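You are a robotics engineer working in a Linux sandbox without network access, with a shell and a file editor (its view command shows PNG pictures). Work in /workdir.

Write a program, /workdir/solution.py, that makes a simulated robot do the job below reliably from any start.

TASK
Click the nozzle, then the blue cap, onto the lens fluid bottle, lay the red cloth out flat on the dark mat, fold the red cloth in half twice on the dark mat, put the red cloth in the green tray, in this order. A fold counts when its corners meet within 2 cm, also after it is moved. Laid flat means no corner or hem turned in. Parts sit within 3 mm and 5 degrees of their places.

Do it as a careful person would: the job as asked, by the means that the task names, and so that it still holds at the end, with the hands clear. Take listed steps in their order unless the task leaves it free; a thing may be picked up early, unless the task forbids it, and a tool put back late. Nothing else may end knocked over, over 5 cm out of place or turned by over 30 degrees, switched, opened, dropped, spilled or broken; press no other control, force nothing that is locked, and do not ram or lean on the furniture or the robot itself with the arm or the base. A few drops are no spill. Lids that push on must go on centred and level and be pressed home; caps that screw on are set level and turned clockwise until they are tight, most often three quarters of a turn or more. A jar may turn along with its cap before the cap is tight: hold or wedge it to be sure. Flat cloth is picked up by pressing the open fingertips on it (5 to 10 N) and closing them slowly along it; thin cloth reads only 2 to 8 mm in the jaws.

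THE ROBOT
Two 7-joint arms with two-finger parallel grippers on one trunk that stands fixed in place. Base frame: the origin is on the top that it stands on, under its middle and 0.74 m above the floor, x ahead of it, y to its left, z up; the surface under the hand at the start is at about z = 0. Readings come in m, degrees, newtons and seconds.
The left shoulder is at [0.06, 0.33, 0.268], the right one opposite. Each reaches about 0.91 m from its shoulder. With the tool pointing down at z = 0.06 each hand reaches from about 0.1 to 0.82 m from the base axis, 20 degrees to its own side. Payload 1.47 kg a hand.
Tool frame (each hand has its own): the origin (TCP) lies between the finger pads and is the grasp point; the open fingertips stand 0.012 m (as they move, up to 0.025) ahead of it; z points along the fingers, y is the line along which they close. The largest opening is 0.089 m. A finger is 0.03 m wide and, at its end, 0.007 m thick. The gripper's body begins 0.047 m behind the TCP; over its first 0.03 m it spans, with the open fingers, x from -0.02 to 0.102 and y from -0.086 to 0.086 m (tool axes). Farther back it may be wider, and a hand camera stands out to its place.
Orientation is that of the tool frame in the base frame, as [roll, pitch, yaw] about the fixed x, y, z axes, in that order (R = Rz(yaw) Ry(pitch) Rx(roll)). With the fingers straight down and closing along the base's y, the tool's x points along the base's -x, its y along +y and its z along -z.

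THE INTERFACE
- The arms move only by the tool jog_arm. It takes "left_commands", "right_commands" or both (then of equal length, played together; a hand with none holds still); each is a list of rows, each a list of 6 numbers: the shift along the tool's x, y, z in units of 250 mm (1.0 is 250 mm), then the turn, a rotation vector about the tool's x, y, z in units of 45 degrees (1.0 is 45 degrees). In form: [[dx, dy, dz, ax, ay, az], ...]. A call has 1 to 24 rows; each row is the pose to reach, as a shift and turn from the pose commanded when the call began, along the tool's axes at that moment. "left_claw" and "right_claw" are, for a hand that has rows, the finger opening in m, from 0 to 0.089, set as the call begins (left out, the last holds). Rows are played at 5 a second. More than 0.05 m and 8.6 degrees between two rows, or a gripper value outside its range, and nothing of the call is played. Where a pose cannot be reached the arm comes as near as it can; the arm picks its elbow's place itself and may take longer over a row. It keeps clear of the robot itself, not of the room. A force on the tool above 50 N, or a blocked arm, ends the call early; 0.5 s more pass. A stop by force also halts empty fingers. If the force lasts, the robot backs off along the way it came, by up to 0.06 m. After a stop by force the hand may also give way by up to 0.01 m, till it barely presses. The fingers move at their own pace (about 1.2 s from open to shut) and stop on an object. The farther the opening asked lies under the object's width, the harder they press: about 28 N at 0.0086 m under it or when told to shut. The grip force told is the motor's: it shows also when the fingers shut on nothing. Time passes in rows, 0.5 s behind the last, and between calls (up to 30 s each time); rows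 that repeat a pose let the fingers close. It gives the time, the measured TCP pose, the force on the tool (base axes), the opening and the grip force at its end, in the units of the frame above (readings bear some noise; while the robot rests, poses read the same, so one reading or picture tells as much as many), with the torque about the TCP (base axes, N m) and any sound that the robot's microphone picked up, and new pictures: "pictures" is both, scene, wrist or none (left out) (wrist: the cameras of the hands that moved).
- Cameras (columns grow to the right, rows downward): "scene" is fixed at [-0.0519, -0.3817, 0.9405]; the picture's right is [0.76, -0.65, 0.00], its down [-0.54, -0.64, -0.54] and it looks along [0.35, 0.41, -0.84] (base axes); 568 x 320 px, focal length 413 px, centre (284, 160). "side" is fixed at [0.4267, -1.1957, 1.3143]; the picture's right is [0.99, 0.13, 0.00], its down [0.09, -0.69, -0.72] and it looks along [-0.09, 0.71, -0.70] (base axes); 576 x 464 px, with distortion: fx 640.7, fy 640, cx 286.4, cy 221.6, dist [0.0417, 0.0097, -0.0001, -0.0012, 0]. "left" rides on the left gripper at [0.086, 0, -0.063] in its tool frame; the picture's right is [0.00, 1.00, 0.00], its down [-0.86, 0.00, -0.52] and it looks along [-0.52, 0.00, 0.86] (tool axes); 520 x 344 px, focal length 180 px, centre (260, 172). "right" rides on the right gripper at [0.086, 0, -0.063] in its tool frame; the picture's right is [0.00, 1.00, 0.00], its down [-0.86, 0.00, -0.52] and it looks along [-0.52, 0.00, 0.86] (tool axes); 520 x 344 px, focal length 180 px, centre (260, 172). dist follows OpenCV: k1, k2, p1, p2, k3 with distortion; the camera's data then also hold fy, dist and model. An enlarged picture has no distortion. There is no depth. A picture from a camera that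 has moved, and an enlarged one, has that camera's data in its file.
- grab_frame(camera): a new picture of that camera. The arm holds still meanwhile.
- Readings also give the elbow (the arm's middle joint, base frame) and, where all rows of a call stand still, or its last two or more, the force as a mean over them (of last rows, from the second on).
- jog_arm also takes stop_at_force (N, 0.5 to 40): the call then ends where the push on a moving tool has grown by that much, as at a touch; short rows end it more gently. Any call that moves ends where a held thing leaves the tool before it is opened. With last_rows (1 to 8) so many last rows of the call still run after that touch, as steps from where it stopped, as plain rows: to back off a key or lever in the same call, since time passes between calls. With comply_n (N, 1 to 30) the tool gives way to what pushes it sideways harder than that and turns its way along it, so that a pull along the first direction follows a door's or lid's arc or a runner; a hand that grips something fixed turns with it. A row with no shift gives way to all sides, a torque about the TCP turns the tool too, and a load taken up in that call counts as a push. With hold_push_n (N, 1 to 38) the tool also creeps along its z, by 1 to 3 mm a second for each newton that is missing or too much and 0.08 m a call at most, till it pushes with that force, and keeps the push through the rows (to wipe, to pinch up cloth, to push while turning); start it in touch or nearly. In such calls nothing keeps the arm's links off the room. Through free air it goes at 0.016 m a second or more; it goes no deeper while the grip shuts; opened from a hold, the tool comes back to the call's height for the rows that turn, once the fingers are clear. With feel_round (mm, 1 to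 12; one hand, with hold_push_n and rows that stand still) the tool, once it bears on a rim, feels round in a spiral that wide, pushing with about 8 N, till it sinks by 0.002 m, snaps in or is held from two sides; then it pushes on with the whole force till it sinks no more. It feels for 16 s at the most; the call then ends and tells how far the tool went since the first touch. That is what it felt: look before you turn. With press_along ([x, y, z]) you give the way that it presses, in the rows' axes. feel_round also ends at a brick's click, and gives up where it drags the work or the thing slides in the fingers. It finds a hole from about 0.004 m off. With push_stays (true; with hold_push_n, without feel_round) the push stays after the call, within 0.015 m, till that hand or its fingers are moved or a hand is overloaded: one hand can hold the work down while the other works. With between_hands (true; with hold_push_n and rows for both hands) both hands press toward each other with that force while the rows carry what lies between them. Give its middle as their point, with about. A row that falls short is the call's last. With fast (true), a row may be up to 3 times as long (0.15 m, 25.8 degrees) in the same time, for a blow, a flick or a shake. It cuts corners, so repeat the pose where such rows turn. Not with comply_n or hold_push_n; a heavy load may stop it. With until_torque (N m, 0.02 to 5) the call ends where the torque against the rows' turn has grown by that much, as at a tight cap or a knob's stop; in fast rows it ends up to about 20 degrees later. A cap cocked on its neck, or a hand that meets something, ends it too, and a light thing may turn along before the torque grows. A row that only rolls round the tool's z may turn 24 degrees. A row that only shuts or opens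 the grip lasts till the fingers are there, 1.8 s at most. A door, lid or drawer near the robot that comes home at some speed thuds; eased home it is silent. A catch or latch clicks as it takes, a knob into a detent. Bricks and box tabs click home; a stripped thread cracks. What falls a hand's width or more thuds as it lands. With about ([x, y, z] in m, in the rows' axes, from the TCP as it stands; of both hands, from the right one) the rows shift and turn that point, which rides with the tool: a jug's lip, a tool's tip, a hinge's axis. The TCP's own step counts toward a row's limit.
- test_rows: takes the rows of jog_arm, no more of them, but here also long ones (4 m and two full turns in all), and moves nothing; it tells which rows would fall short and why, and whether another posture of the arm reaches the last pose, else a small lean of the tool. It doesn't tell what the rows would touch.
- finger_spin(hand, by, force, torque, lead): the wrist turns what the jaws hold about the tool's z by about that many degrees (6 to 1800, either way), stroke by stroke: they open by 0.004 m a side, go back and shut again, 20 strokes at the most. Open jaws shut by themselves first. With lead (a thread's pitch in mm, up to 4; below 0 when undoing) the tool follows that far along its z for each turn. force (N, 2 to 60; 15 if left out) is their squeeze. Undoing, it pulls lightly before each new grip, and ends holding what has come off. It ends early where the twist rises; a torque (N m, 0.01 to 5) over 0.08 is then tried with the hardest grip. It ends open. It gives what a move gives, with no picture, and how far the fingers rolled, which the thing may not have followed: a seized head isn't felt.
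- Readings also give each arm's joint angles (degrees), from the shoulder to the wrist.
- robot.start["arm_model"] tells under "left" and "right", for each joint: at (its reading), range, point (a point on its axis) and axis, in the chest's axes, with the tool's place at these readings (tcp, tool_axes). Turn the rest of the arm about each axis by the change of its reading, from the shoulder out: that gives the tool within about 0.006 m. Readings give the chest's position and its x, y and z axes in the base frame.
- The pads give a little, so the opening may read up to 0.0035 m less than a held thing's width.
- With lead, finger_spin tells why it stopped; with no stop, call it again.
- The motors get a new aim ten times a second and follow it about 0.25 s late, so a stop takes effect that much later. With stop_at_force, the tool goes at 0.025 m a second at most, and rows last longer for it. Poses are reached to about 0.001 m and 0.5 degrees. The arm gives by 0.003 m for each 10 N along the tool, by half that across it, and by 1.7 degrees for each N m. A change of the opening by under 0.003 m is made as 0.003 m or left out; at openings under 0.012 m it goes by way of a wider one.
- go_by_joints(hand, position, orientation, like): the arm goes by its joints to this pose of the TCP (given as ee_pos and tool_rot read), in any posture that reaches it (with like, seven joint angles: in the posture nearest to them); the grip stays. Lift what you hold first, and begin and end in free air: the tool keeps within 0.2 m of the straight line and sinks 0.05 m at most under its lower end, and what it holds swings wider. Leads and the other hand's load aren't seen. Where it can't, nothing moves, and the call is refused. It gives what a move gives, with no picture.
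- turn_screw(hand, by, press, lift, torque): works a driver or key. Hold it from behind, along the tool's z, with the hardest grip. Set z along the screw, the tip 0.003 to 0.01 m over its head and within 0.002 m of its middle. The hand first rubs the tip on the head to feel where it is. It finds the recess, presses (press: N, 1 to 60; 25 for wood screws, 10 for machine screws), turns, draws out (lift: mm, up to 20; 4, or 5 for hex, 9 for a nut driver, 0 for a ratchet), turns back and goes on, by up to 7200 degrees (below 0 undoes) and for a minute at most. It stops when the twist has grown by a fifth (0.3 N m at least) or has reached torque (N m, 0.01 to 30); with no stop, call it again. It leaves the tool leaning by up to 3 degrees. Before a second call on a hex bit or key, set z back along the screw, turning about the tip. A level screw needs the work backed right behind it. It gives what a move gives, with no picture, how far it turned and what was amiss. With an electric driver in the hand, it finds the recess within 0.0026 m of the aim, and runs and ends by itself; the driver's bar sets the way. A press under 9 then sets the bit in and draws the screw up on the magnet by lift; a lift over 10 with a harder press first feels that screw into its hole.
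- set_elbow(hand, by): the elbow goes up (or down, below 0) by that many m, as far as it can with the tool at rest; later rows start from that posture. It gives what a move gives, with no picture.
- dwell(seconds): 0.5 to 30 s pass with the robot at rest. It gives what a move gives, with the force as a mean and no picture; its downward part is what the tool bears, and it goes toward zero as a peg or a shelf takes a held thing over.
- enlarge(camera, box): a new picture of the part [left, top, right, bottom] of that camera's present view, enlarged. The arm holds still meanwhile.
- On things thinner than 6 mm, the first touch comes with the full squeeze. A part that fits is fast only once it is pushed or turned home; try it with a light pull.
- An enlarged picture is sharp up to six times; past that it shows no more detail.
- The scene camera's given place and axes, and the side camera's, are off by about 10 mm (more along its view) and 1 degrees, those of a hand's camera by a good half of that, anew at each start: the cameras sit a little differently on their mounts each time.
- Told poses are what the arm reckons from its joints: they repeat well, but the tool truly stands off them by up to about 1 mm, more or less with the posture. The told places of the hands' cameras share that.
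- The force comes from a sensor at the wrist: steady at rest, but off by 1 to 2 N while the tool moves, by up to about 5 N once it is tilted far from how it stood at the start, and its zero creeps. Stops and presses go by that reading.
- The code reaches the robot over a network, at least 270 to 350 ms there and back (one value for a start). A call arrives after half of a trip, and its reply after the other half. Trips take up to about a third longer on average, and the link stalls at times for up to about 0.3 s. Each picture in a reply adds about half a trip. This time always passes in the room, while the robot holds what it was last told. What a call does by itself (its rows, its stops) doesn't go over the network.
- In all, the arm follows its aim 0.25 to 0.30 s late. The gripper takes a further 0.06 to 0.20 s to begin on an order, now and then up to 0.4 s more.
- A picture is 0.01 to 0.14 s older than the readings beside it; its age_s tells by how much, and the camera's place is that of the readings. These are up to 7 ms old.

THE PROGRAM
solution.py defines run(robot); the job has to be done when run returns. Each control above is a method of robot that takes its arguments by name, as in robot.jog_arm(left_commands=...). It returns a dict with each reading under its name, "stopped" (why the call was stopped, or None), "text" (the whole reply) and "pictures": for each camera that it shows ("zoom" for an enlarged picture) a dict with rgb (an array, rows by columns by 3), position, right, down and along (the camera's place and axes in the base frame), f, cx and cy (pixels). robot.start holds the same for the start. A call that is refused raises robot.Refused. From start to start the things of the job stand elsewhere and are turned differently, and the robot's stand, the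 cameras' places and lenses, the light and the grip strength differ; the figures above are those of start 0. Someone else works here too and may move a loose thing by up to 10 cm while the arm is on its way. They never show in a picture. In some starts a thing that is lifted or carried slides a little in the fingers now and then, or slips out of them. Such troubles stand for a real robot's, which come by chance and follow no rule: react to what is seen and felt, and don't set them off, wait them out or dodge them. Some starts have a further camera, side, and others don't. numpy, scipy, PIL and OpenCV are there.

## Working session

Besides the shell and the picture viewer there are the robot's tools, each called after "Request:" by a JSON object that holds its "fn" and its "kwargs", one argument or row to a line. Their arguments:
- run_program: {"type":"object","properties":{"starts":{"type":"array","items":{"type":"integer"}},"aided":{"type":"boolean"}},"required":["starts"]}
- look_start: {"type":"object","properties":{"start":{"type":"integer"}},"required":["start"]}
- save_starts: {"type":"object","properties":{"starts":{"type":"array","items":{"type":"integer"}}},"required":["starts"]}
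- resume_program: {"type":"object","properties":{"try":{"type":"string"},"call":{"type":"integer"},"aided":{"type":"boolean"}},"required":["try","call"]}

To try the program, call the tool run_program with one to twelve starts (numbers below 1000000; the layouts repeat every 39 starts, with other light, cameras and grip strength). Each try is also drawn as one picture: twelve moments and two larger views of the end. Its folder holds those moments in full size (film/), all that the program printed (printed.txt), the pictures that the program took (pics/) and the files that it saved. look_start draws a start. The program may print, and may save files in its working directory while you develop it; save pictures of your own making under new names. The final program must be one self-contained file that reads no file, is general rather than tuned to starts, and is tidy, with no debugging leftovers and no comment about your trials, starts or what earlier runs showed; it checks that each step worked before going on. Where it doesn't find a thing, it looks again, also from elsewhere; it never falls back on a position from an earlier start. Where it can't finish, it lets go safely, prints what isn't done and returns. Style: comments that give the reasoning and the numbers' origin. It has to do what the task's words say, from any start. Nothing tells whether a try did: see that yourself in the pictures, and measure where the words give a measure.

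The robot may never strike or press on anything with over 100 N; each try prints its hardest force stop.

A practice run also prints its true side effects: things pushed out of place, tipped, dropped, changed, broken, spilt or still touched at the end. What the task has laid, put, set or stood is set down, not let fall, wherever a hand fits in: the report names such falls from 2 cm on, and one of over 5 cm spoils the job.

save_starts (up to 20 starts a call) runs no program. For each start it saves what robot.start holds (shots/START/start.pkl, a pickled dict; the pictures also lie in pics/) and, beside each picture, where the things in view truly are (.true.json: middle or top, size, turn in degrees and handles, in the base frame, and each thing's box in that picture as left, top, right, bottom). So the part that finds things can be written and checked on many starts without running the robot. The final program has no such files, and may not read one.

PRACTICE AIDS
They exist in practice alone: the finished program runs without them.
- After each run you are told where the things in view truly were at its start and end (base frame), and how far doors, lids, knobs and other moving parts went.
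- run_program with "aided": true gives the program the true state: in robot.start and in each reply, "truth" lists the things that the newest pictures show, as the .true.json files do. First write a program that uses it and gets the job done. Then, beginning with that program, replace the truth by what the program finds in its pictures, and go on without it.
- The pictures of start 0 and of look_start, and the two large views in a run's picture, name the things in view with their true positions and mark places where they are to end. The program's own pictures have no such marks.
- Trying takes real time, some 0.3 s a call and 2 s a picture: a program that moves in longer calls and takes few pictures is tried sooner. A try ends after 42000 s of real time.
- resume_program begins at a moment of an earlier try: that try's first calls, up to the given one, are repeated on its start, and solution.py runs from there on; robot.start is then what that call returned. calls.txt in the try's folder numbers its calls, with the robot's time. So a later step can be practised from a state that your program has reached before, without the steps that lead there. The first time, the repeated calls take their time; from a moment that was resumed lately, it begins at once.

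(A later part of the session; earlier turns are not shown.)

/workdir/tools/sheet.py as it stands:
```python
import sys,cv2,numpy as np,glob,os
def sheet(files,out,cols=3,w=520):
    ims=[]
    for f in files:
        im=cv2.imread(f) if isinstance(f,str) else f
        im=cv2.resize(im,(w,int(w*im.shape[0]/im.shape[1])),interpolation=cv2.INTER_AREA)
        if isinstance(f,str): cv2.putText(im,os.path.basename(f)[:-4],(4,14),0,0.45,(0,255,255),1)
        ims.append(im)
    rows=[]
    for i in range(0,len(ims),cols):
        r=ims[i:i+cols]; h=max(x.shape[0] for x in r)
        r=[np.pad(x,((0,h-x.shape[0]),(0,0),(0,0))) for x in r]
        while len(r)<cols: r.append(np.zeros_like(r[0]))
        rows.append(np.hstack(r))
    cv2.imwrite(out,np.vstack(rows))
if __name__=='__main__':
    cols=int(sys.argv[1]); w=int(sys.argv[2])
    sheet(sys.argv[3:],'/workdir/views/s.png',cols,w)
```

```bash
cd /workdir; for s in 113 30 53 64 67; do echo == $s; grep "^LOOK\|^HEIGHTS\|^FOLD1\|^OFF\|^STAGE strip\|^FAULTS" runs/109_start$s/log.txt | grep -m1 -B10 "STAGE strip" | cut -c1-175 | grep -v "OFF before\|OFF hung"; done; F=""; for s in 113 30 53 64; do f=$(ls runs/109_start$s/v_*strip.jpg | head -1); n=$(basename $f | cut -c3-4); F="$F runs/109_start$s/v_$(printf %02d $((10#$n-1)))flat.jpg $f"; done; python3 tools/sheet.py 4 370 $F
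```

```text
== 113
FAULTS [] angles [ 96. 102. 101.  98.] on mat True rehung 1
LOOK 9 flat call 393 t 642.6 area 1.031 open 0.99 top 0.01 sides [289. 298. 295. 293.] miss [2. 3. 5. 2.] d [288, 290, 288, 292, 413, 406] [(3, 92), (2, 81), (1, 94), (0, 96)]
FAULTS [] angles [ 95. 101.  99.  92.] on mat True rehung 1
HEIGHTS [ 4.7  7.1  0.7 -0.9] true [5, 10, 1, 1] at [47, 136, -133, -43] par [-0.0058 -0.5957]
FOLD1 125 [0.4644 0.2017] -177 tilt 35
OFF laid 1 e [-131, -145, -135, -137] u [128, 146, -152, -148] z [1, 1, 3, 7] top 0.019 spread 23
OFF released 1 e [-128, -142, -132, -135] u [128, 146, -152, -147] z [1, 1, 3, 7] top 0.008 spread 23
LOOK 10 strip call 425 t 701.8 area 0.527 open 0.52 top 0.008 sides [148. 299. 147. 298.] miss [3. 5. 3. 0.] d [23, 279, 7, 293, 298, 275] [(3, 85), (None, 88), (None, 93), (0
STAGE strip spread 23 True box [148.9 301.1] miss 5.4
== 30
FAULTS [] angles [94. 99. 97. 97.] on mat True rehung 1
LOOK 15 flat call 455 t 801.4 area 1.044 open 0.99 top 0.012 sides [292. 296. 295. 297.] miss [0. 3. 0. 2.] d [291, 289, 292, 293, 416, 409] [(3, 97), (2, 82), (1, 90), (0, 87
FAULTS [] angles [ 96.  99.  94. 103.] on mat True rehung 1
HEIGHTS [ 0.2  7.9 -0.7 -0.8] true [2, 12, 1, 1] at [48, 137, -133, -43] par [-0.0187 -0.4707]
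FOLD1 125 [0.4658 0.2009] -178 tilt 35
OFF laid 1 e [-132, -149, -136, -136] u [127, 143, -151, -150] z [1, 1, 2, 6] top 0.019 spread 24
OFF released 1 e [-129, -146, -133, -133] u [127, 143, -151, -150] z [1, 1, 2, 6] top 0.012 spread 24
LOOK 16 strip call 487 t 860.1 area 0.534 open 0.52 top 0.012 sides [151. 299. 149. 297.] miss [ 3.  4.  2. -0.] d [24, 278, 4, 294, 294, 277] [(3, 86), (None, 88), (None, 86)
STAGE strip spread 24 True box [152.3 301.9] miss 4.2
== 53
FAULTS [] angles [100.  88.  98.  94.] on mat True rehung 1
LOOK 18 flat call 469 t 867.0 area 1.016 open 0.96 top 0.017 sides [292. 287. 288. 294.] miss [ 4. -3.  2.  1.] d [286, 296, 291, 290, 410, 412] [(2, 87), (1, 94), (0, 73), (3
FAULTS [] angles [100.  88. 101.  95.] on mat True rehung 1
HEIGHTS [-4.5 -3.3 -1.1 -0.4] true [1, 17, 1, 1] at [52, 143, -128, -39] par [ 0.0044 -0.5899]
FOLD1 125 [0.4449 0.1911] 97 tilt 35
OFF laid 1 e [-146, -142, -138, -140] u [145, 146, -149, -146] z [1, 17, 1, 1] top 0.019 spread 17
OFF released 1 e [-143, -138, -135, -137] u [145, 144, -149, -146] z [1, 19, 1, 1] top 0.019 spread 19
LOOK 19 strip call 501 t 925.2 area 0.521 open 0.5 top 0.019 sides [147. 294. 147. 296.] miss [1. 1. 2. 1.] d [19, 294, 4, 290, 294, 291] [(None, 88), (None, 91), (1, 83), (3,
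STAGE strip spread 19 True box [148.8 303.8] miss 1.8
== 64
FAULTS [(9, 1, 0.02), (9, 3, 0.98)] angles [103. 100. 104.  83.] on mat True rehung 0
LOOK 4 flat call 217 t 345.6 area 0.997 open 0.95 top 0.011 sides [293. 293. 283. 284.] miss [ 0.  4.  4. -4.] d [286, 289, 292, 280, 404, 407] [(0, 86), (1, 85), (2, 96), (3,
FAULTS [] angles [ 95. 101. 106.  83.] on mat True rehung 0
HEIGHTS [ 0.  -0.7  2.6  9.5] true [1, 1, 1, 11] at [45, 136, -133, -45] par [-0.0083 -0.6106]
FOLD1 125 [0.4745 0.2413] 90 tilt 35
OFF laid 1 e [-130, -121, -119, -134] u [147, 161, -146, -135] z [3, 1, 1, 3] top 0.028 spread 18
OFF released 1 e [-128, -119, -116, -125] u [146, 159, -145, -136] z [3, 1, 1, 3] top 0.013 spread 16
LOOK 5 strip call 260 t 432.5 area 0.530 open 0.51 top 0.013 sides [146. 306. 151. 292.] miss [ 6.  8. 10. -1.] d [291, 16, 295, 12, 304, 282] [(0, 124), (None, 92), (None, 98
STAGE strip spread 16 True box [150.9 305.2] miss 9.8
== 67
FAULTS [] angles [101.  98.  98. 101.] on mat True rehung 2
LOOK 9 flat call 329 t 547.3 area 1.044 open 0.99 top 0.007 sides [292. 295. 292. 300.] miss [ 3.  6. -1.  1.] d [295, 288, 291, 295, 416, 411] [(3, 101), (0, 97), (1, 94), (2
FAULTS [] angles [102.  97.  96.  99.] on mat True rehung 2
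HEIGHTS [-1.4 -0.6 -3.3 10.5] true [1, 1, 1, 7] at [44, 132, -137, -48] par [-0.0076 -0.5842]
FOLD1 125 [0.4359 0.2025] 88 tilt 35
OFF laid 1 e [-146, -148, -139, -138] u [146, 136, -152, -153] z [1, 2, 1, 5] top 0.02 spread 10
OFF released 1 e [-143, -145, -136, -135] u [146, 136, -152, -153] z [1, 2, 1, 5] top 0.009 spread 10
LOOK 10 strip call 361 t 606.4 area 0.529 open 0.51 top 0.009 sides [146. 301. 150. 295.] miss [-1.  2.  4.  1.] d [10, 289, 4, 298, 299, 289] [(2, 89), (None, 91), (None, 83)
STAGE strip spread 10 True box [150.6 304.7] miss 3.7
```

View /workdir/views/s.png

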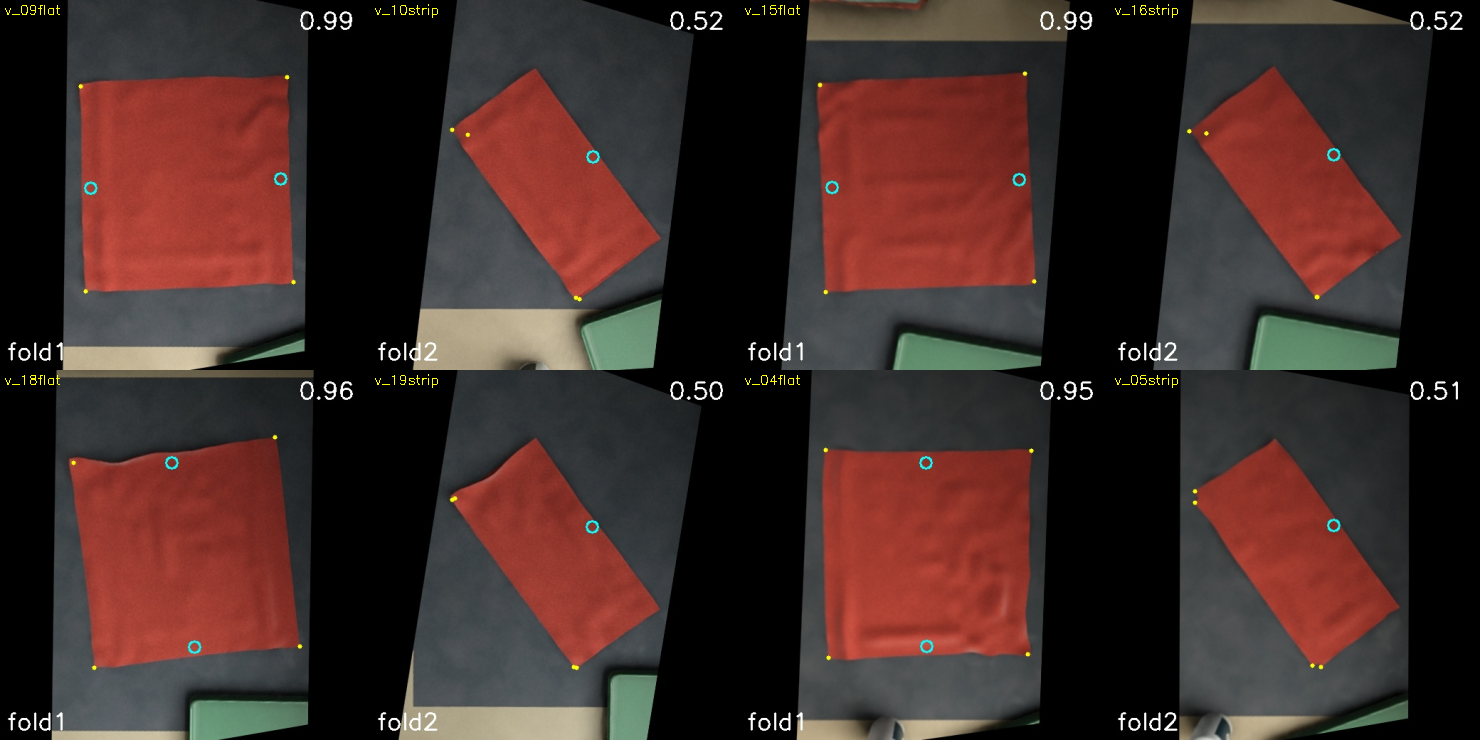

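```bash
cd /workdir && cat build.sh && wc -l dev/*.py && cat dev/fold.py
```

```text
#!/bin/sh
# ./build.sh rNN  -> dev build;  ./build.sh clean -> final build
cd /workdir; f=""; for p in motion vision space clothsee things bench assemble cloth flatten fold main; do f="$f dev/$p.py"; done
if [ "$1" = clean ]; then cat $f | grep -v '#DEV' | sed -e 's/view(tag=[^)]*)/view()/' -e 's/def view(self, tag="")/def view(self)/' > solution.py; python3 tools/names.py solution.py all
else for p in devtools aid3 hooks "$@"; do f="$f dev/$p.py"; done; cat $f > solution.py; python3 tools/names.py solution.py; fi
python3 -m py_compile solution.py
     37 dev/aid.py
     13 dev/aid2.py
     33 dev/aid3.py
    350 dev/assemble.py
    344 dev/assemble_v4.py
    347 dev/assemble_v5.py
    161 dev/bench.py
    126 dev/bench_v4.py
    147 dev/bench_v5.py
    233 dev/cloth.py
    231 dev/cloth_v11.py
    176 dev/cloth_v2.py
    184 dev/cloth_v3.py
    179 dev/cloth_v4.py
    208 dev/cloth_v5.py
    213 dev/cloth_v6.py
    207 dev/cloth_v7.py
    218 dev/cloth_v8.py
    229 dev/cloth_v9.py
    192 dev/clothsee.py
    152 dev/clothsee_v1.py
    150 dev/clothsee_v2.py
    173 dev/clothsee_v3.py
    192 dev/clothsee_v4.py
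     40 dev/devtools.py
     23 dev/e1.py
     24 dev/e2.py
     24 dev/e3.py
     18 dev/e4.py
    472 dev/flatten.py
    457 dev/flatten_v10.py
    457 dev/flatten_v12.py
    472 dev/flatten_v13.py
    284 dev/flatten_v2.py
    302 dev/flatten_v4.py
    319 dev/flatten_v5.py
    363 dev/flatten_v6.py
    370 dev/flatten_v7.py
    388 dev/flatten_v8.py
    412 dev/flatten_v9.py
    358 dev/fold.py
     86 dev/fold2x.py
    281 dev/fold_v10.py
    281 dev/fold_v11.py
    273 dev/fold_v12.py
    264 dev/fold_v13.py
    291 dev/fold_v14.py
    270 dev/fold_v15.py
    292 dev/fold_v16.py
    303 dev/fold_v17_swing.py
    297 dev/fold_v18.py
    349 dev/fold_v19.py
    173 dev/fold_v2.py
    353 dev/fold_v20.py
    193 dev/fold_v3.py
    247 dev/fold_v4.py
    256 dev/fold_v5.py
    251 dev/fold_v6.py
    247 dev/fold_v7.py
    265 dev/fold_v8.py
    248 dev/fold_v9.py
    103 dev/hooks.py
     92 dev/lib0.py
     58 dev/main.py
     60 dev/main_v1.py
     64 dev/main_v2.py
     65 dev/main_v3.py
     64 dev/main_v4.py
     74 dev/main_v5.py
     58 dev/main_v6.py
    233 dev/motion.py
    215 dev/motion_v4.py
    410 dev/old_cloth.py
     34 dev/r10.py
     17 dev/r11.py
     46 dev/r12.py
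      9 dev/r13.py
     26 dev/r14.py
     57 dev/r15.py
     48 dev/r16.py
     34 dev/r17.py
     37 dev/r18.py
     42 dev/r19.py
     52 dev/r20.py
     78 dev/r21.py
      2 dev/r22.py
     40 dev/r23.py
     28 dev/r24.py
     44 dev/r25.py
     45 dev/r26.py
     25 dev/r27.py
     27 dev/r28.py
     26 dev/r29.py
     20 dev/r30.py
     34 dev/r31.py
     41 dev/r32.py
     56 dev/r33.py
      1 dev/r34.py
     40 dev/r35.py
      1 dev/r36.py
      8 dev/r37.py
     24 dev/r38.py
     10 dev/r39.py
      1 dev/r40.py
      1 dev/r41.py
      8 dev/r42.py
     24 dev/r43.py
      1 dev/r44.py
     17 dev/r45.py
      1 dev/r46.py
      3 dev/r6.py
      9 dev/r7.py
     27 dev/r8.py
     43 dev/r9.py
     21 dev/res.py
     20 dev/res2.py
     78 dev/space.py
     75 dev/space_v4.py
    137 dev/things.py
    226 dev/vision.py
     37 dev/x1.py
     18 dev/x2.py
     34 dev/x3.py
     56 dev/x4.py
    133 dev/x5.py
    110 dev/x6.py
     69 dev/x7.py
     34 dev/xbase.py
  18129 total

class Place(collections.namedtuple("Place", "middle course face tilt floor lead")):
    """Where and how a packet is laid.

    The course is the azimuth from its middle toward its held corner; the face tells which of its halves
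    lies below (1 or -1); the tilt is the hand's last; the lead is how much farther than need be it is drawn.
    """

    @property
    def front(self):
        """The way that the second fold faces."""
        return heading(self.course - 45 * self.face)

    @property
    def square(self):
        return Rectangle(self.middle, self.course + 45, (SIDE / 2, SIDE / 2))


class Folder(ClothWork):
    """Folds the flat cloth twice and takes it to the tray.

    Each fold pinches the middle line at both ends and lifts it: the halves then hang face to face,
    corner on corner, and are drawn down onto the mat together.
    """

    def __init__(self, bench):
        super().__init__(bench)
        self.loose = []     # where the cloth's own corners lie while it is folded
        self.lays = []      # the places where the packet has been laid down

    @staticmethod
    def fold_path(grips, ridge, end, tilt):
        """Two-hand poses that lift a pinched ridge, turn it to an azimuth and lay it down at `end`.

        Where the layers bend out of the jaws, the upper one takes the shorter way and so sticks out
        behind. In the end the fingers are therefore tilted back, which lessens that bend.
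        """
        way, turn, middle = heading(ridge - 90), wrap(ridge - bearing(grips)), midpoint(grips)
        hang = [swung(grips, middle + (end - way * 0.235 - middle) * t, 0.178, turn * t) for t in np.linspace(0, 1, 5)]
        # The cloth lies 6 mm thick at its bend, and fingers that have bitten deeper need room too.
        low = 0.006 + (FINGERTIP - grips["right"].z) * np.cos(np.radians(tilt))
        # The ridge's distance before its last place, and its height; the halves hang 0.148 m under it.
        steps = ((0.235, 0.165), (0.225, 0.132), (0.16, 0.112), (0.065, low + 0.026), (0.022, low + 0.002))
        lay = [swung(grips, end - way * before, height, turn, tilt * (before < 0.1)) for before, height in steps]
        # Going on a little with the jaws ajar, the rear finger brushes the ridge down.
        return hang, lay, {hand: pose.but(xy=pose.xy + way * 0.037, z=pose.z + 0.004) for hand, pose in lay[-1].items()}

    def lay_fold(self, grips, ridge, end, tilt):
        bench, way = self.bench, heading(ridge - 90)
        hang, lay, brush = self.fold_path(grips, ridge, end, tilt)
        self.carry(hang + lay[:1], speed=0.1, turn=28, rest=3)
        offsets(self, "hung", way)  #DEV
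        self.carry(lay[1:], speed=0.12, turn=30, rest=1)
        offsets(self, "laid", way)  #DEV
        bench.stay(HANDS, 2, claw=0.022)
        bench.move(by_hand([brush, carried(brush, midpoint(brush), 0.09)]), speed=0.08)
        bench.move(above(carried(hang[-1], midpoint(brush) - way * 0.04, CLEAR)))
        offsets(self, "released", way)  #DEV
        self.room.things["cloth"] = end - way * SIDE / 4
        return way

    def strip_places(self):
        """Ridge azimuths and places for the first fold that keep the strip on the mat and free, best first."""
        mat, places = self.room.mat, []
        # The strip is left aslant, so that for the second fold the hands stand side by side.
        for ridge in (105, 115, 125, 133):
            for middle in mat.middle + np.mgrid[-0.04:0.09:0.02, -0.09:0.08:0.02].reshape(2, -1).T:
                strip = Rectangle(middle, ridge, (SIDE, SIDE / 2))
                rim = np.linspace(strip.corners(), np.roll(strip.corners(), 1, axis=0), 6)
                if mat.outside(rim).max() < -0.015 and self.room.tray.outside(rim).min() > 0.025 \
                        and strip.outside(self.room.things["bottle"]) > 0.06:
                    places.append((dist(middle, (0.41, 0.14)) + abs(ridge - 125) / 300, ridge, middle))
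        return [(ridge, middle + heading(ridge - 90) * SIDE / 4) for _, ridge, middle in sorted(places, key=lambda p: p[0])]

    def corner_heights(self, shape):
        """How high the flat cloth's corners stand. Seen from aside, a raised corner moves against the lines of its hems."""
        picture = self.bench.look("left", shape.middle + (0, 0.25), 0.42, 0)
        other = find_cloth(self.bench.close_up("left", picture, at_height(shape.line, 0.002)), self.room.mat, shape.middle, 0.26)
        if other is None or dist(other.middle, shape.middle) > 0.01:
            raise Setback("the cloth is no longer where it was")
        parallax, heights = (shape.plan.camera - other.plan.camera)[:2] / 0.42, []
        for corner in shape.corners:
            out = unit(corner - shape.middle)
            before, after = ((view.line @ out).max() - (view.corners @ out).max() for view in (shape, other))
            heights.append((after - before) * (parallax @ out) / max((parallax @ out) ** 2, 0.05))
        LOG("HEIGHTS", (1000 * np.array(heights)).round(1), "true", [round(1000 * min(shape.C, key=lambda q: dist(q[:2], c))[2]) for c in shape.corners], "at", [round(azimuth(c - shape.middle)) for c in shape.corners], "par", parallax)  #DEV
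        return np.array(heights)

    def strip_grips(self, shape, heights):
        """For each way round that the cloth can be folded, the grips that the hands have room for; the best way first.

        The half behind the ridge ends up outside the packet, where a corner that curls up would dig into
        the mat or stand off. Inside, it is held flat.
        """
        options = []
        for side in range(4):
            start, end = shape.middle_line(side)
            across = unit(end - start)
            ends, turn = (end - across * 0.015, start + across * 0.015), abs(wrap(azimuth(across) - 115))
            grips = [{hand: astride(hand, xy, azimuth(across) + flip) for hand, xy, flip in zip(HANDS, ends, flips)}
                     for flips in ((0, 180), (180, 180), (0, 0), (180, 0))]
            # Up to 2 mm, a height may be an error of measurement.
            curl = max(*heights[(shape.corners - start) @ left_of(across) > 0], 0.002)
            if turn < 130:
                options.append((curl + turn / 100000, [poses for poses in grips if self.grip_room(poses) > 0.002]))
        return [grips for _, grips in sorted(options, key=lambda option: option[0])]

    def plan_strip(self, shape):
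        """Grips, ridge azimuth, place and tilt for the first fold."""
        ways, places = self.strip_grips(shape, self.corner_heights(shape)), self.strip_places()
        for tilt, grips, (ridge, end) in itertools.product((35, 20, 0), ways, places):
            for poses in grips:
                hang, lay, brush = self.fold_path(poses, ridge, end, tilt)
                if all(self.path_room([step]) > 0.001 for step in (brush, lay[0], lay[2], hang[0], hang[2])):
                    return poses, ridge, end, tilt
        raise Setback("the hands have no room for the first fold")

    def fold_once(self, shape):
        """Fold the flat cloth to a strip; returns the direction of its closed edge."""
        poses, ridge, end, tilt = self.plan_strip(shape)
        LOG("FOLD1", ridge, end, round(bearing(poses)), "tilt", tilt); sort_corners(self, shape, poses)  #DEV
        mark(self, [p.xy for p in poses.values()], "fold1")  #DEV
        # Jaws that stall with a few of their 28 N let the ridge slip.
        if not self.take_ridge(poses, 7, lambda hand: self.bench.reading[hand + "_grasp_force"] > 15):
            raise Setback("the first fold could not be picked up")
        self.room.ridge = float(np.clip(min(map(self.bench.opening, HANDS)), 0.0018, 0.0024))
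        self.carry([carried(poses, midpoint(poses), 0.10)], speed=0.1, rest=1)
        return self.lay_fold(carried(poses, midpoint(poses), FINGERTIP, wider=0.003), ridge, end, tilt)

    def take_ridge(self, grips, push, is_good):
        """Pinch until each of these hands holds a good ridge.

        From 6 mm on, a piece of cloth is wedged flat across the jaws. The hands then try again without
        a new look, which would only add a crease beside the first: on the very spot, then a quarter of
        the cloth's bending length to either side.
        """
        bench = self.bench
        self.hover(grips)
        for aside in (0.0, 0.0, 0.0035, -0.0035):
            poses = {hand: pose.but(xy=pose.xy + heading(bearing(grips) + 90) * aside) for hand, pose in grips.items()}
            self.set_on(poses, RIDGE)
            bench.stay(poses, 3, hold_push_n=push)
            self.draw_in(poses, push)
            if len(self.shut(poses)) < len(poses):
                push = min(push + 4, 15)
            elif all(is_good(hand) and bench.opening(hand) < 0.006 for hand in poses):
                return True
            self.let_out(poses, opening=RIDGE + 0.004)
        self.withdraw(poses)
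        return False

    def packet_path(self, grip, place):
        """Poses that lift the cloth by its middle, take it to a place and lay it down there, that point ahead."""
        (hand,), way, middle = grip, heading(place.course), midpoint(upright(grip))
        turn, end = wrap(place.course + 90 * place.face - bearing(grip)), place.middle + way * 0.088
        # The ridge slopes as it rises, until the corners hang nearly straight under the fingers. Every
        # third time on the mat it slopes more, so that a new try doesn't repeat the last one.
        slope = 46 if len(self.lays) % 3 == 2 and not place.floor else 40
        start = end - way * (0.28 + place.lead)
        hang = [swung(grip, middle, height, slope=slope * share) for height, share in ((0.026, 0.45), (0.045, 0.9))] \
            + [swung(grip, middle + (start - middle) * t, 0.222, turn * t, slope=slope) for t in (0, 0.5, 1)]
        # The distance before the last place, the height (the corners hang 0.19 m under the fingers), and
        # how far the hand has come round to lay the ridge level.
        steps = ((0.268 + place.lead, 0.185, 0), (0.198 + place.lead, 0.16, 0), (0.068 + place.lead / 2, 0.055, 0.5), (0, 0.014, 1))
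        lay = [swung(grip, end - way * before, place.floor + height, turn - 45 * place.face * share,
                     place.tilt * place.face * share, slope * (1 - share)) for before, height, share in steps]
        brush = lay[-1][hand].but(xy=lay[-1][hand].xy + place.front * 0.022, z=lay[-1][hand].z + 0.002)
        return [[{hand: self.room.off_wall(hand, step[hand])} for step in part] for part in (hang, lay, [{hand: brush}])]

    def places_on_mat(self):
        """Places for the packet on the mat, best first: near the tray and heading for it."""
        mat, tray, options = self.room.mat, self.room.tray, []
        for course, tilt in itertools.product(range(-45, 1, 15), (35, 20)):
            for middle in mat.middle + np.mgrid[-0.06:0.13:0.03, -0.12:0.1:0.03].reshape(2, -1).T:
                place = Place(middle, course, 1, tilt, 0.0, 0.0)
                if self.is_free(place, 0.05):
                    options.append((abs(wrap(azimuth(tray.middle - middle) - course)) + 100 * dist(middle, tray.middle) - tilt, place))
        return [place for _, place in sorted(options, key=lambda option: option[0])]

    def places_past_rim(self):
        """Places on the mat to which the packet's tail is drawn over the tray's rim, best first.

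        The layers cling to each other more than to the mat, so on the bare mat the lowest keeps any slack
        that it has got on touching down. The rim combs that out.
        """
        tray, options = self.room.tray, []
        for course, aside in itertools.product(range(90, 160, 5), (-0.03, 0, 0.03, 0.06)):
            line = tray.middle + heading(course + 90) * aside + np.outer(np.arange(0, 0.42, 0.01), heading(course))
            rim = line[tray.outside(line) < 0][-1]
            # Tilted back further, the wrist would come too close to its shoulder.
            places = (Place(middle, course, -1, 10, 0.0, max(dist(middle, rim) - 0.15, 0)) for middle in line[20:])
            for place in itertools.islice((place for place in places if self.is_free(place, 0.03)), 1):
                options.append((abs(wrap(course - tray.yaw, 45)) + 200 * (place.lead + abs(aside)), place))
        return [place for _, place in sorted(options, key=lambda option: option[0])]

    def is_free(self, place, from_tray):
        corners = place.square.corners()
        return self.room.mat.outside(corners).max() < -0.015 and self.room.tray.outside(corners).min() > from_tray \
            and place.square.outside(self.room.things["bottle"]) > 0.04

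    def places_in_tray(self):
        """Places for the packet in the tray, best first: square with it, a little back to leave the fingers room."""
        tray, options = self.room.tray, []
        for course, tilt in itertools.product(range(-90, 1, 5), (35, 20, 5)):
            middle = tray.middle - heading(course) * 0.004 - heading(course - 45) * 0.012
            options.append((abs(wrap(course + 45 - tray.yaw, 90)) - tilt / 2, Place(middle, course, 1, tilt, 0.004, 0.0)))
        return [place for _, place in sorted(options, key=lambda option: option[0])]

    def plan_packet(self, grips, places):
        """The first of these places that one of these grips has room for, and that grip; else the pair with most room."""
        options = []
        for (rank, place), grip in itertools.product(enumerate(places), grips):
            hang, lay, brush = self.packet_path(grip, place)
            # The hanging cloth reaches 0.11 m to either side of the fingers; it must pass the bottle and the arm's post.
            run = place.middle - np.outer(np.linspace(0.2 + place.lead, 0.06, 8), heading(place.course))
            room = min(np.linalg.norm(run - self.room.things["bottle"], axis=1).min() - 0.125, arm_radius("left", run[0]) - 0.21)
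            # A tilt across the arm's way uses up some of the last joint's range.
            room = min(room, *((138 - abs(pose.yaw - arm_azimuth(hand, pose.xy))) / 5000 for hand, pose in lay[-1].items()))
            if room > -0.02:
                room = min(room, self.grip_room(grip), *(self.room.margin({**self.bench.parking, **step}) for step in hang + lay + brush))
            options.append((room - 0.004 * rank / len(places), room, grip, place))
            # The balls that stand for the hand are some millimetres too large, which the narrow tray has to make use of.
            if room > (-0.003 if place.floor else 0.002):
                break
        _, room, grip, place = max(options, key=lambda option: option[0])
        LOG("PACKET room %.3f" % room, place, "yaw", [round(p.yaw) for p in grip.values()], "tray %.0f" % wrap(place.course + 45 - self.room.tray.yaw, 90))  #DEV
        if room < -0.008:
            raise Setback("the hand has no room to lay the packet down")
        return grip, place

    def lay_packet(self, grip, place):
        """Hang the cloth from the hand that holds its middle and lay it down."""
        bench = self.bench
        hang, lay, (brush,) = self.packet_path(grip, place)
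        self.carry(hang, speed=0.1, turn=25, rest=3)
        lag(self, grip, "hung", place.course + 90 * place.face)  #DEV
        self.carry(lay, speed=0.12, turn=30, rest=1)
        bench.stay(grip, 2, claw=0.022)
        bench.move(by_hand([brush, carried(brush, midpoint(brush), 0.09)]), speed=0.08)
        bench.move(above(carried(upright(brush), place.middle, CLEAR)))
        lag(self, grip, "free", place.course + 90 * place.face)  #DEV
        self.room.things["cloth"] = place.middle
        self.lays.append(place)

    def fold_again(self, shape, closed):
        """Fold the strip to a packet, unless the grip is poor.

        Only the middle of the strip's closed edge is held, which is the middle of the whole cloth. All four
        corners are equally far from it, so they hang together, and both layers sag alike.
        """
        hem, edge = shape.middle_line(self.closed_side(shape, closed))
        across = unit(edge - hem)
        # The fingers, 30 mm wide, overlap the edge: it ties the lower layer to the upper one.
        grip, place = self.plan_packet([{"left": astride("left", edge - across * 0.007, azimuth(across))}], self.next_places())
        mark(self, [p.xy for p in grip.values()], "fold2"); sort_corners(self, shape, grip)  #DEV
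        # Under a light push the layers slide together. Squeezed hard, their ridge may read as little as 2 mm.
        if self.take_ridge(grip, 5, lambda hand: self.bench.opening(hand) > 0.0018):
            self.lay_packet(grip, place)

    def next_places(self):
        """Places on the mat; those that do without the rim are for when there is no room beside the tray."""
        return self.places_past_rim() + self.places_on_mat()

    def move_packet(self, shape, hand, places):
        """Take the packet up by the corner at which it was held and lay it down anew."""
        last = self.lays[-1]
        corner = max(shape.corners, key=lambda corner: corner @ heading(last.course))
        front = unit(np.diff(shape.lane(self.closed_side(shape, last.front), 0.5), axis=0)[0])
        start = corner - left_of(front) * last.face * 0.017 - front * 0.05
        xy = start + front * (shape.span(start, start + front)[1] - 0.017)
        grips = [{hand: self.room.off_wall(hand, astride(hand, xy, azimuth(front) + turn))} for turn in (90, -90)]
        mark(self, [xy], "move")  #DEV
        # The outer finger, 30 mm wide, stands up to 47 mm from the grip. On the tray's rim it would push the tray away.
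        finger = xy + front * 0.047 + np.outer((-0.015, 0.015), left_of(front))
        if self.room.tray.outside(xy) < 0 < self.room.tray.outside(finger).max() + 0.004:
            return
        try:
            grip, place = self.plan_packet(grips, places)
            if self.scoop(hand, tipped(grip[hand], -front * 10, 0), front):
                self.lay_packet(grip, place)
        except Setback as setback:
            print("Trying again:", setback)

    def scoop(self, hand, shut, front):
        """Take all layers at a closed edge. One finger stands off the cloth and scoops the edge up against the other."""
        bench, opening = self.bench, 0.03
        pose = shut.but(xy=shut.xy + front * (opening - 0.0055) / 2)
        self.hover({hand: pose})
        self.set_on({hand: pose}, opening, 0.018)
        bench.stay([hand], 2, hold_push_n=4)
        for share in (0.5, 1.0):
            bench.move({hand: pose.toward(shut, share).but(z=bench.aim[hand].z)},
                       rest=1, hold_push_n=4, claw=opening - share * (opening - 0.0055))
        held = self.shut([hand])
        if not held:
            self.withdraw([hand])
        return bool(held)

    def view_strip(self, closed):
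        shape = self.view(tag="strip")
        self.loose = list(np.roll(shape.corners, -self.closed_side(shape, closed), axis=0)[2:])
        return shape

    def view_packet(self):
        shape = self.view(tag="packet")
        self.loose = [min(shape.corners, key=lambda corner: corner @ heading(self.lays[-1].course))]
        return shape

    def fold_twice(self, shape):
        """Fold the flat cloth to a packet; returns its shape."""
        self.loose, self.lays = [], []
        closed = self.fold_once(shape)
        for count in range(3):
            shape = self.view_strip(closed)
            result(self, shape, "strip" if count == 0 else "again")  #DEV
            # A ridge that has been raised and let go again ruffles the strip a little.
            if not shape.is_strip(0.005 if count else 0.0):
                raise Setback("the first fold is askew")
            try:
                self.fold_again(shape, closed)
            except Setback as setback:
                print("Trying again:", setback)
            if self.lays:
                return self.settle()
        raise Setback("the strip could not be picked up")

    def settle(self):
        """Hang the packet and lay it on the mat anew until its corners meet; returns its shape.

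        The layers settle a little each time, so it is done once at least. At first much less than 2 cm is
        asked for, to be sure.
        """
        for count in itertools.count():
            shape = self.view_packet()
            result(self, shape, "packet")  #DEV
            if count and shape.is_packet(0.0013 * count) and self.room.mat.outside(shape.line).max() < 0:
                return shape
            # A packet that has fanned out isn't folded through the cloth's middle.
            if count == 5 or not shape.is_packet(0.02):
                raise Setback("the second fold is askew")
            self.move_packet(shape, "left", self.next_places())

    @staticmethod
    def closed_side(shape, front):
        return max(range(4), key=lambda side: unit(np.diff(shape.lane(side, 0.5), axis=0)[0]) @ front)

    def stow(self, shape):
        """Put the packet in the tray. If it has slipped on the way, it is laid anew."""
        for count in range(5):
            self.bench.find_tray()
            self.move_packet(shape, "right", self.places_in_tray())
            shape = self.view_packet()
            result(self, shape, "tray")  #DEV
            if self.room.tray.outside(shape.line).max() < 0.005 and shape.is_packet(min(0.004 + 0.003 * count, 0.01)):
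                return
            if not shape.is_packet(0.02):
                break
        raise Setback("the packet has slipped on its way to the tray")
```

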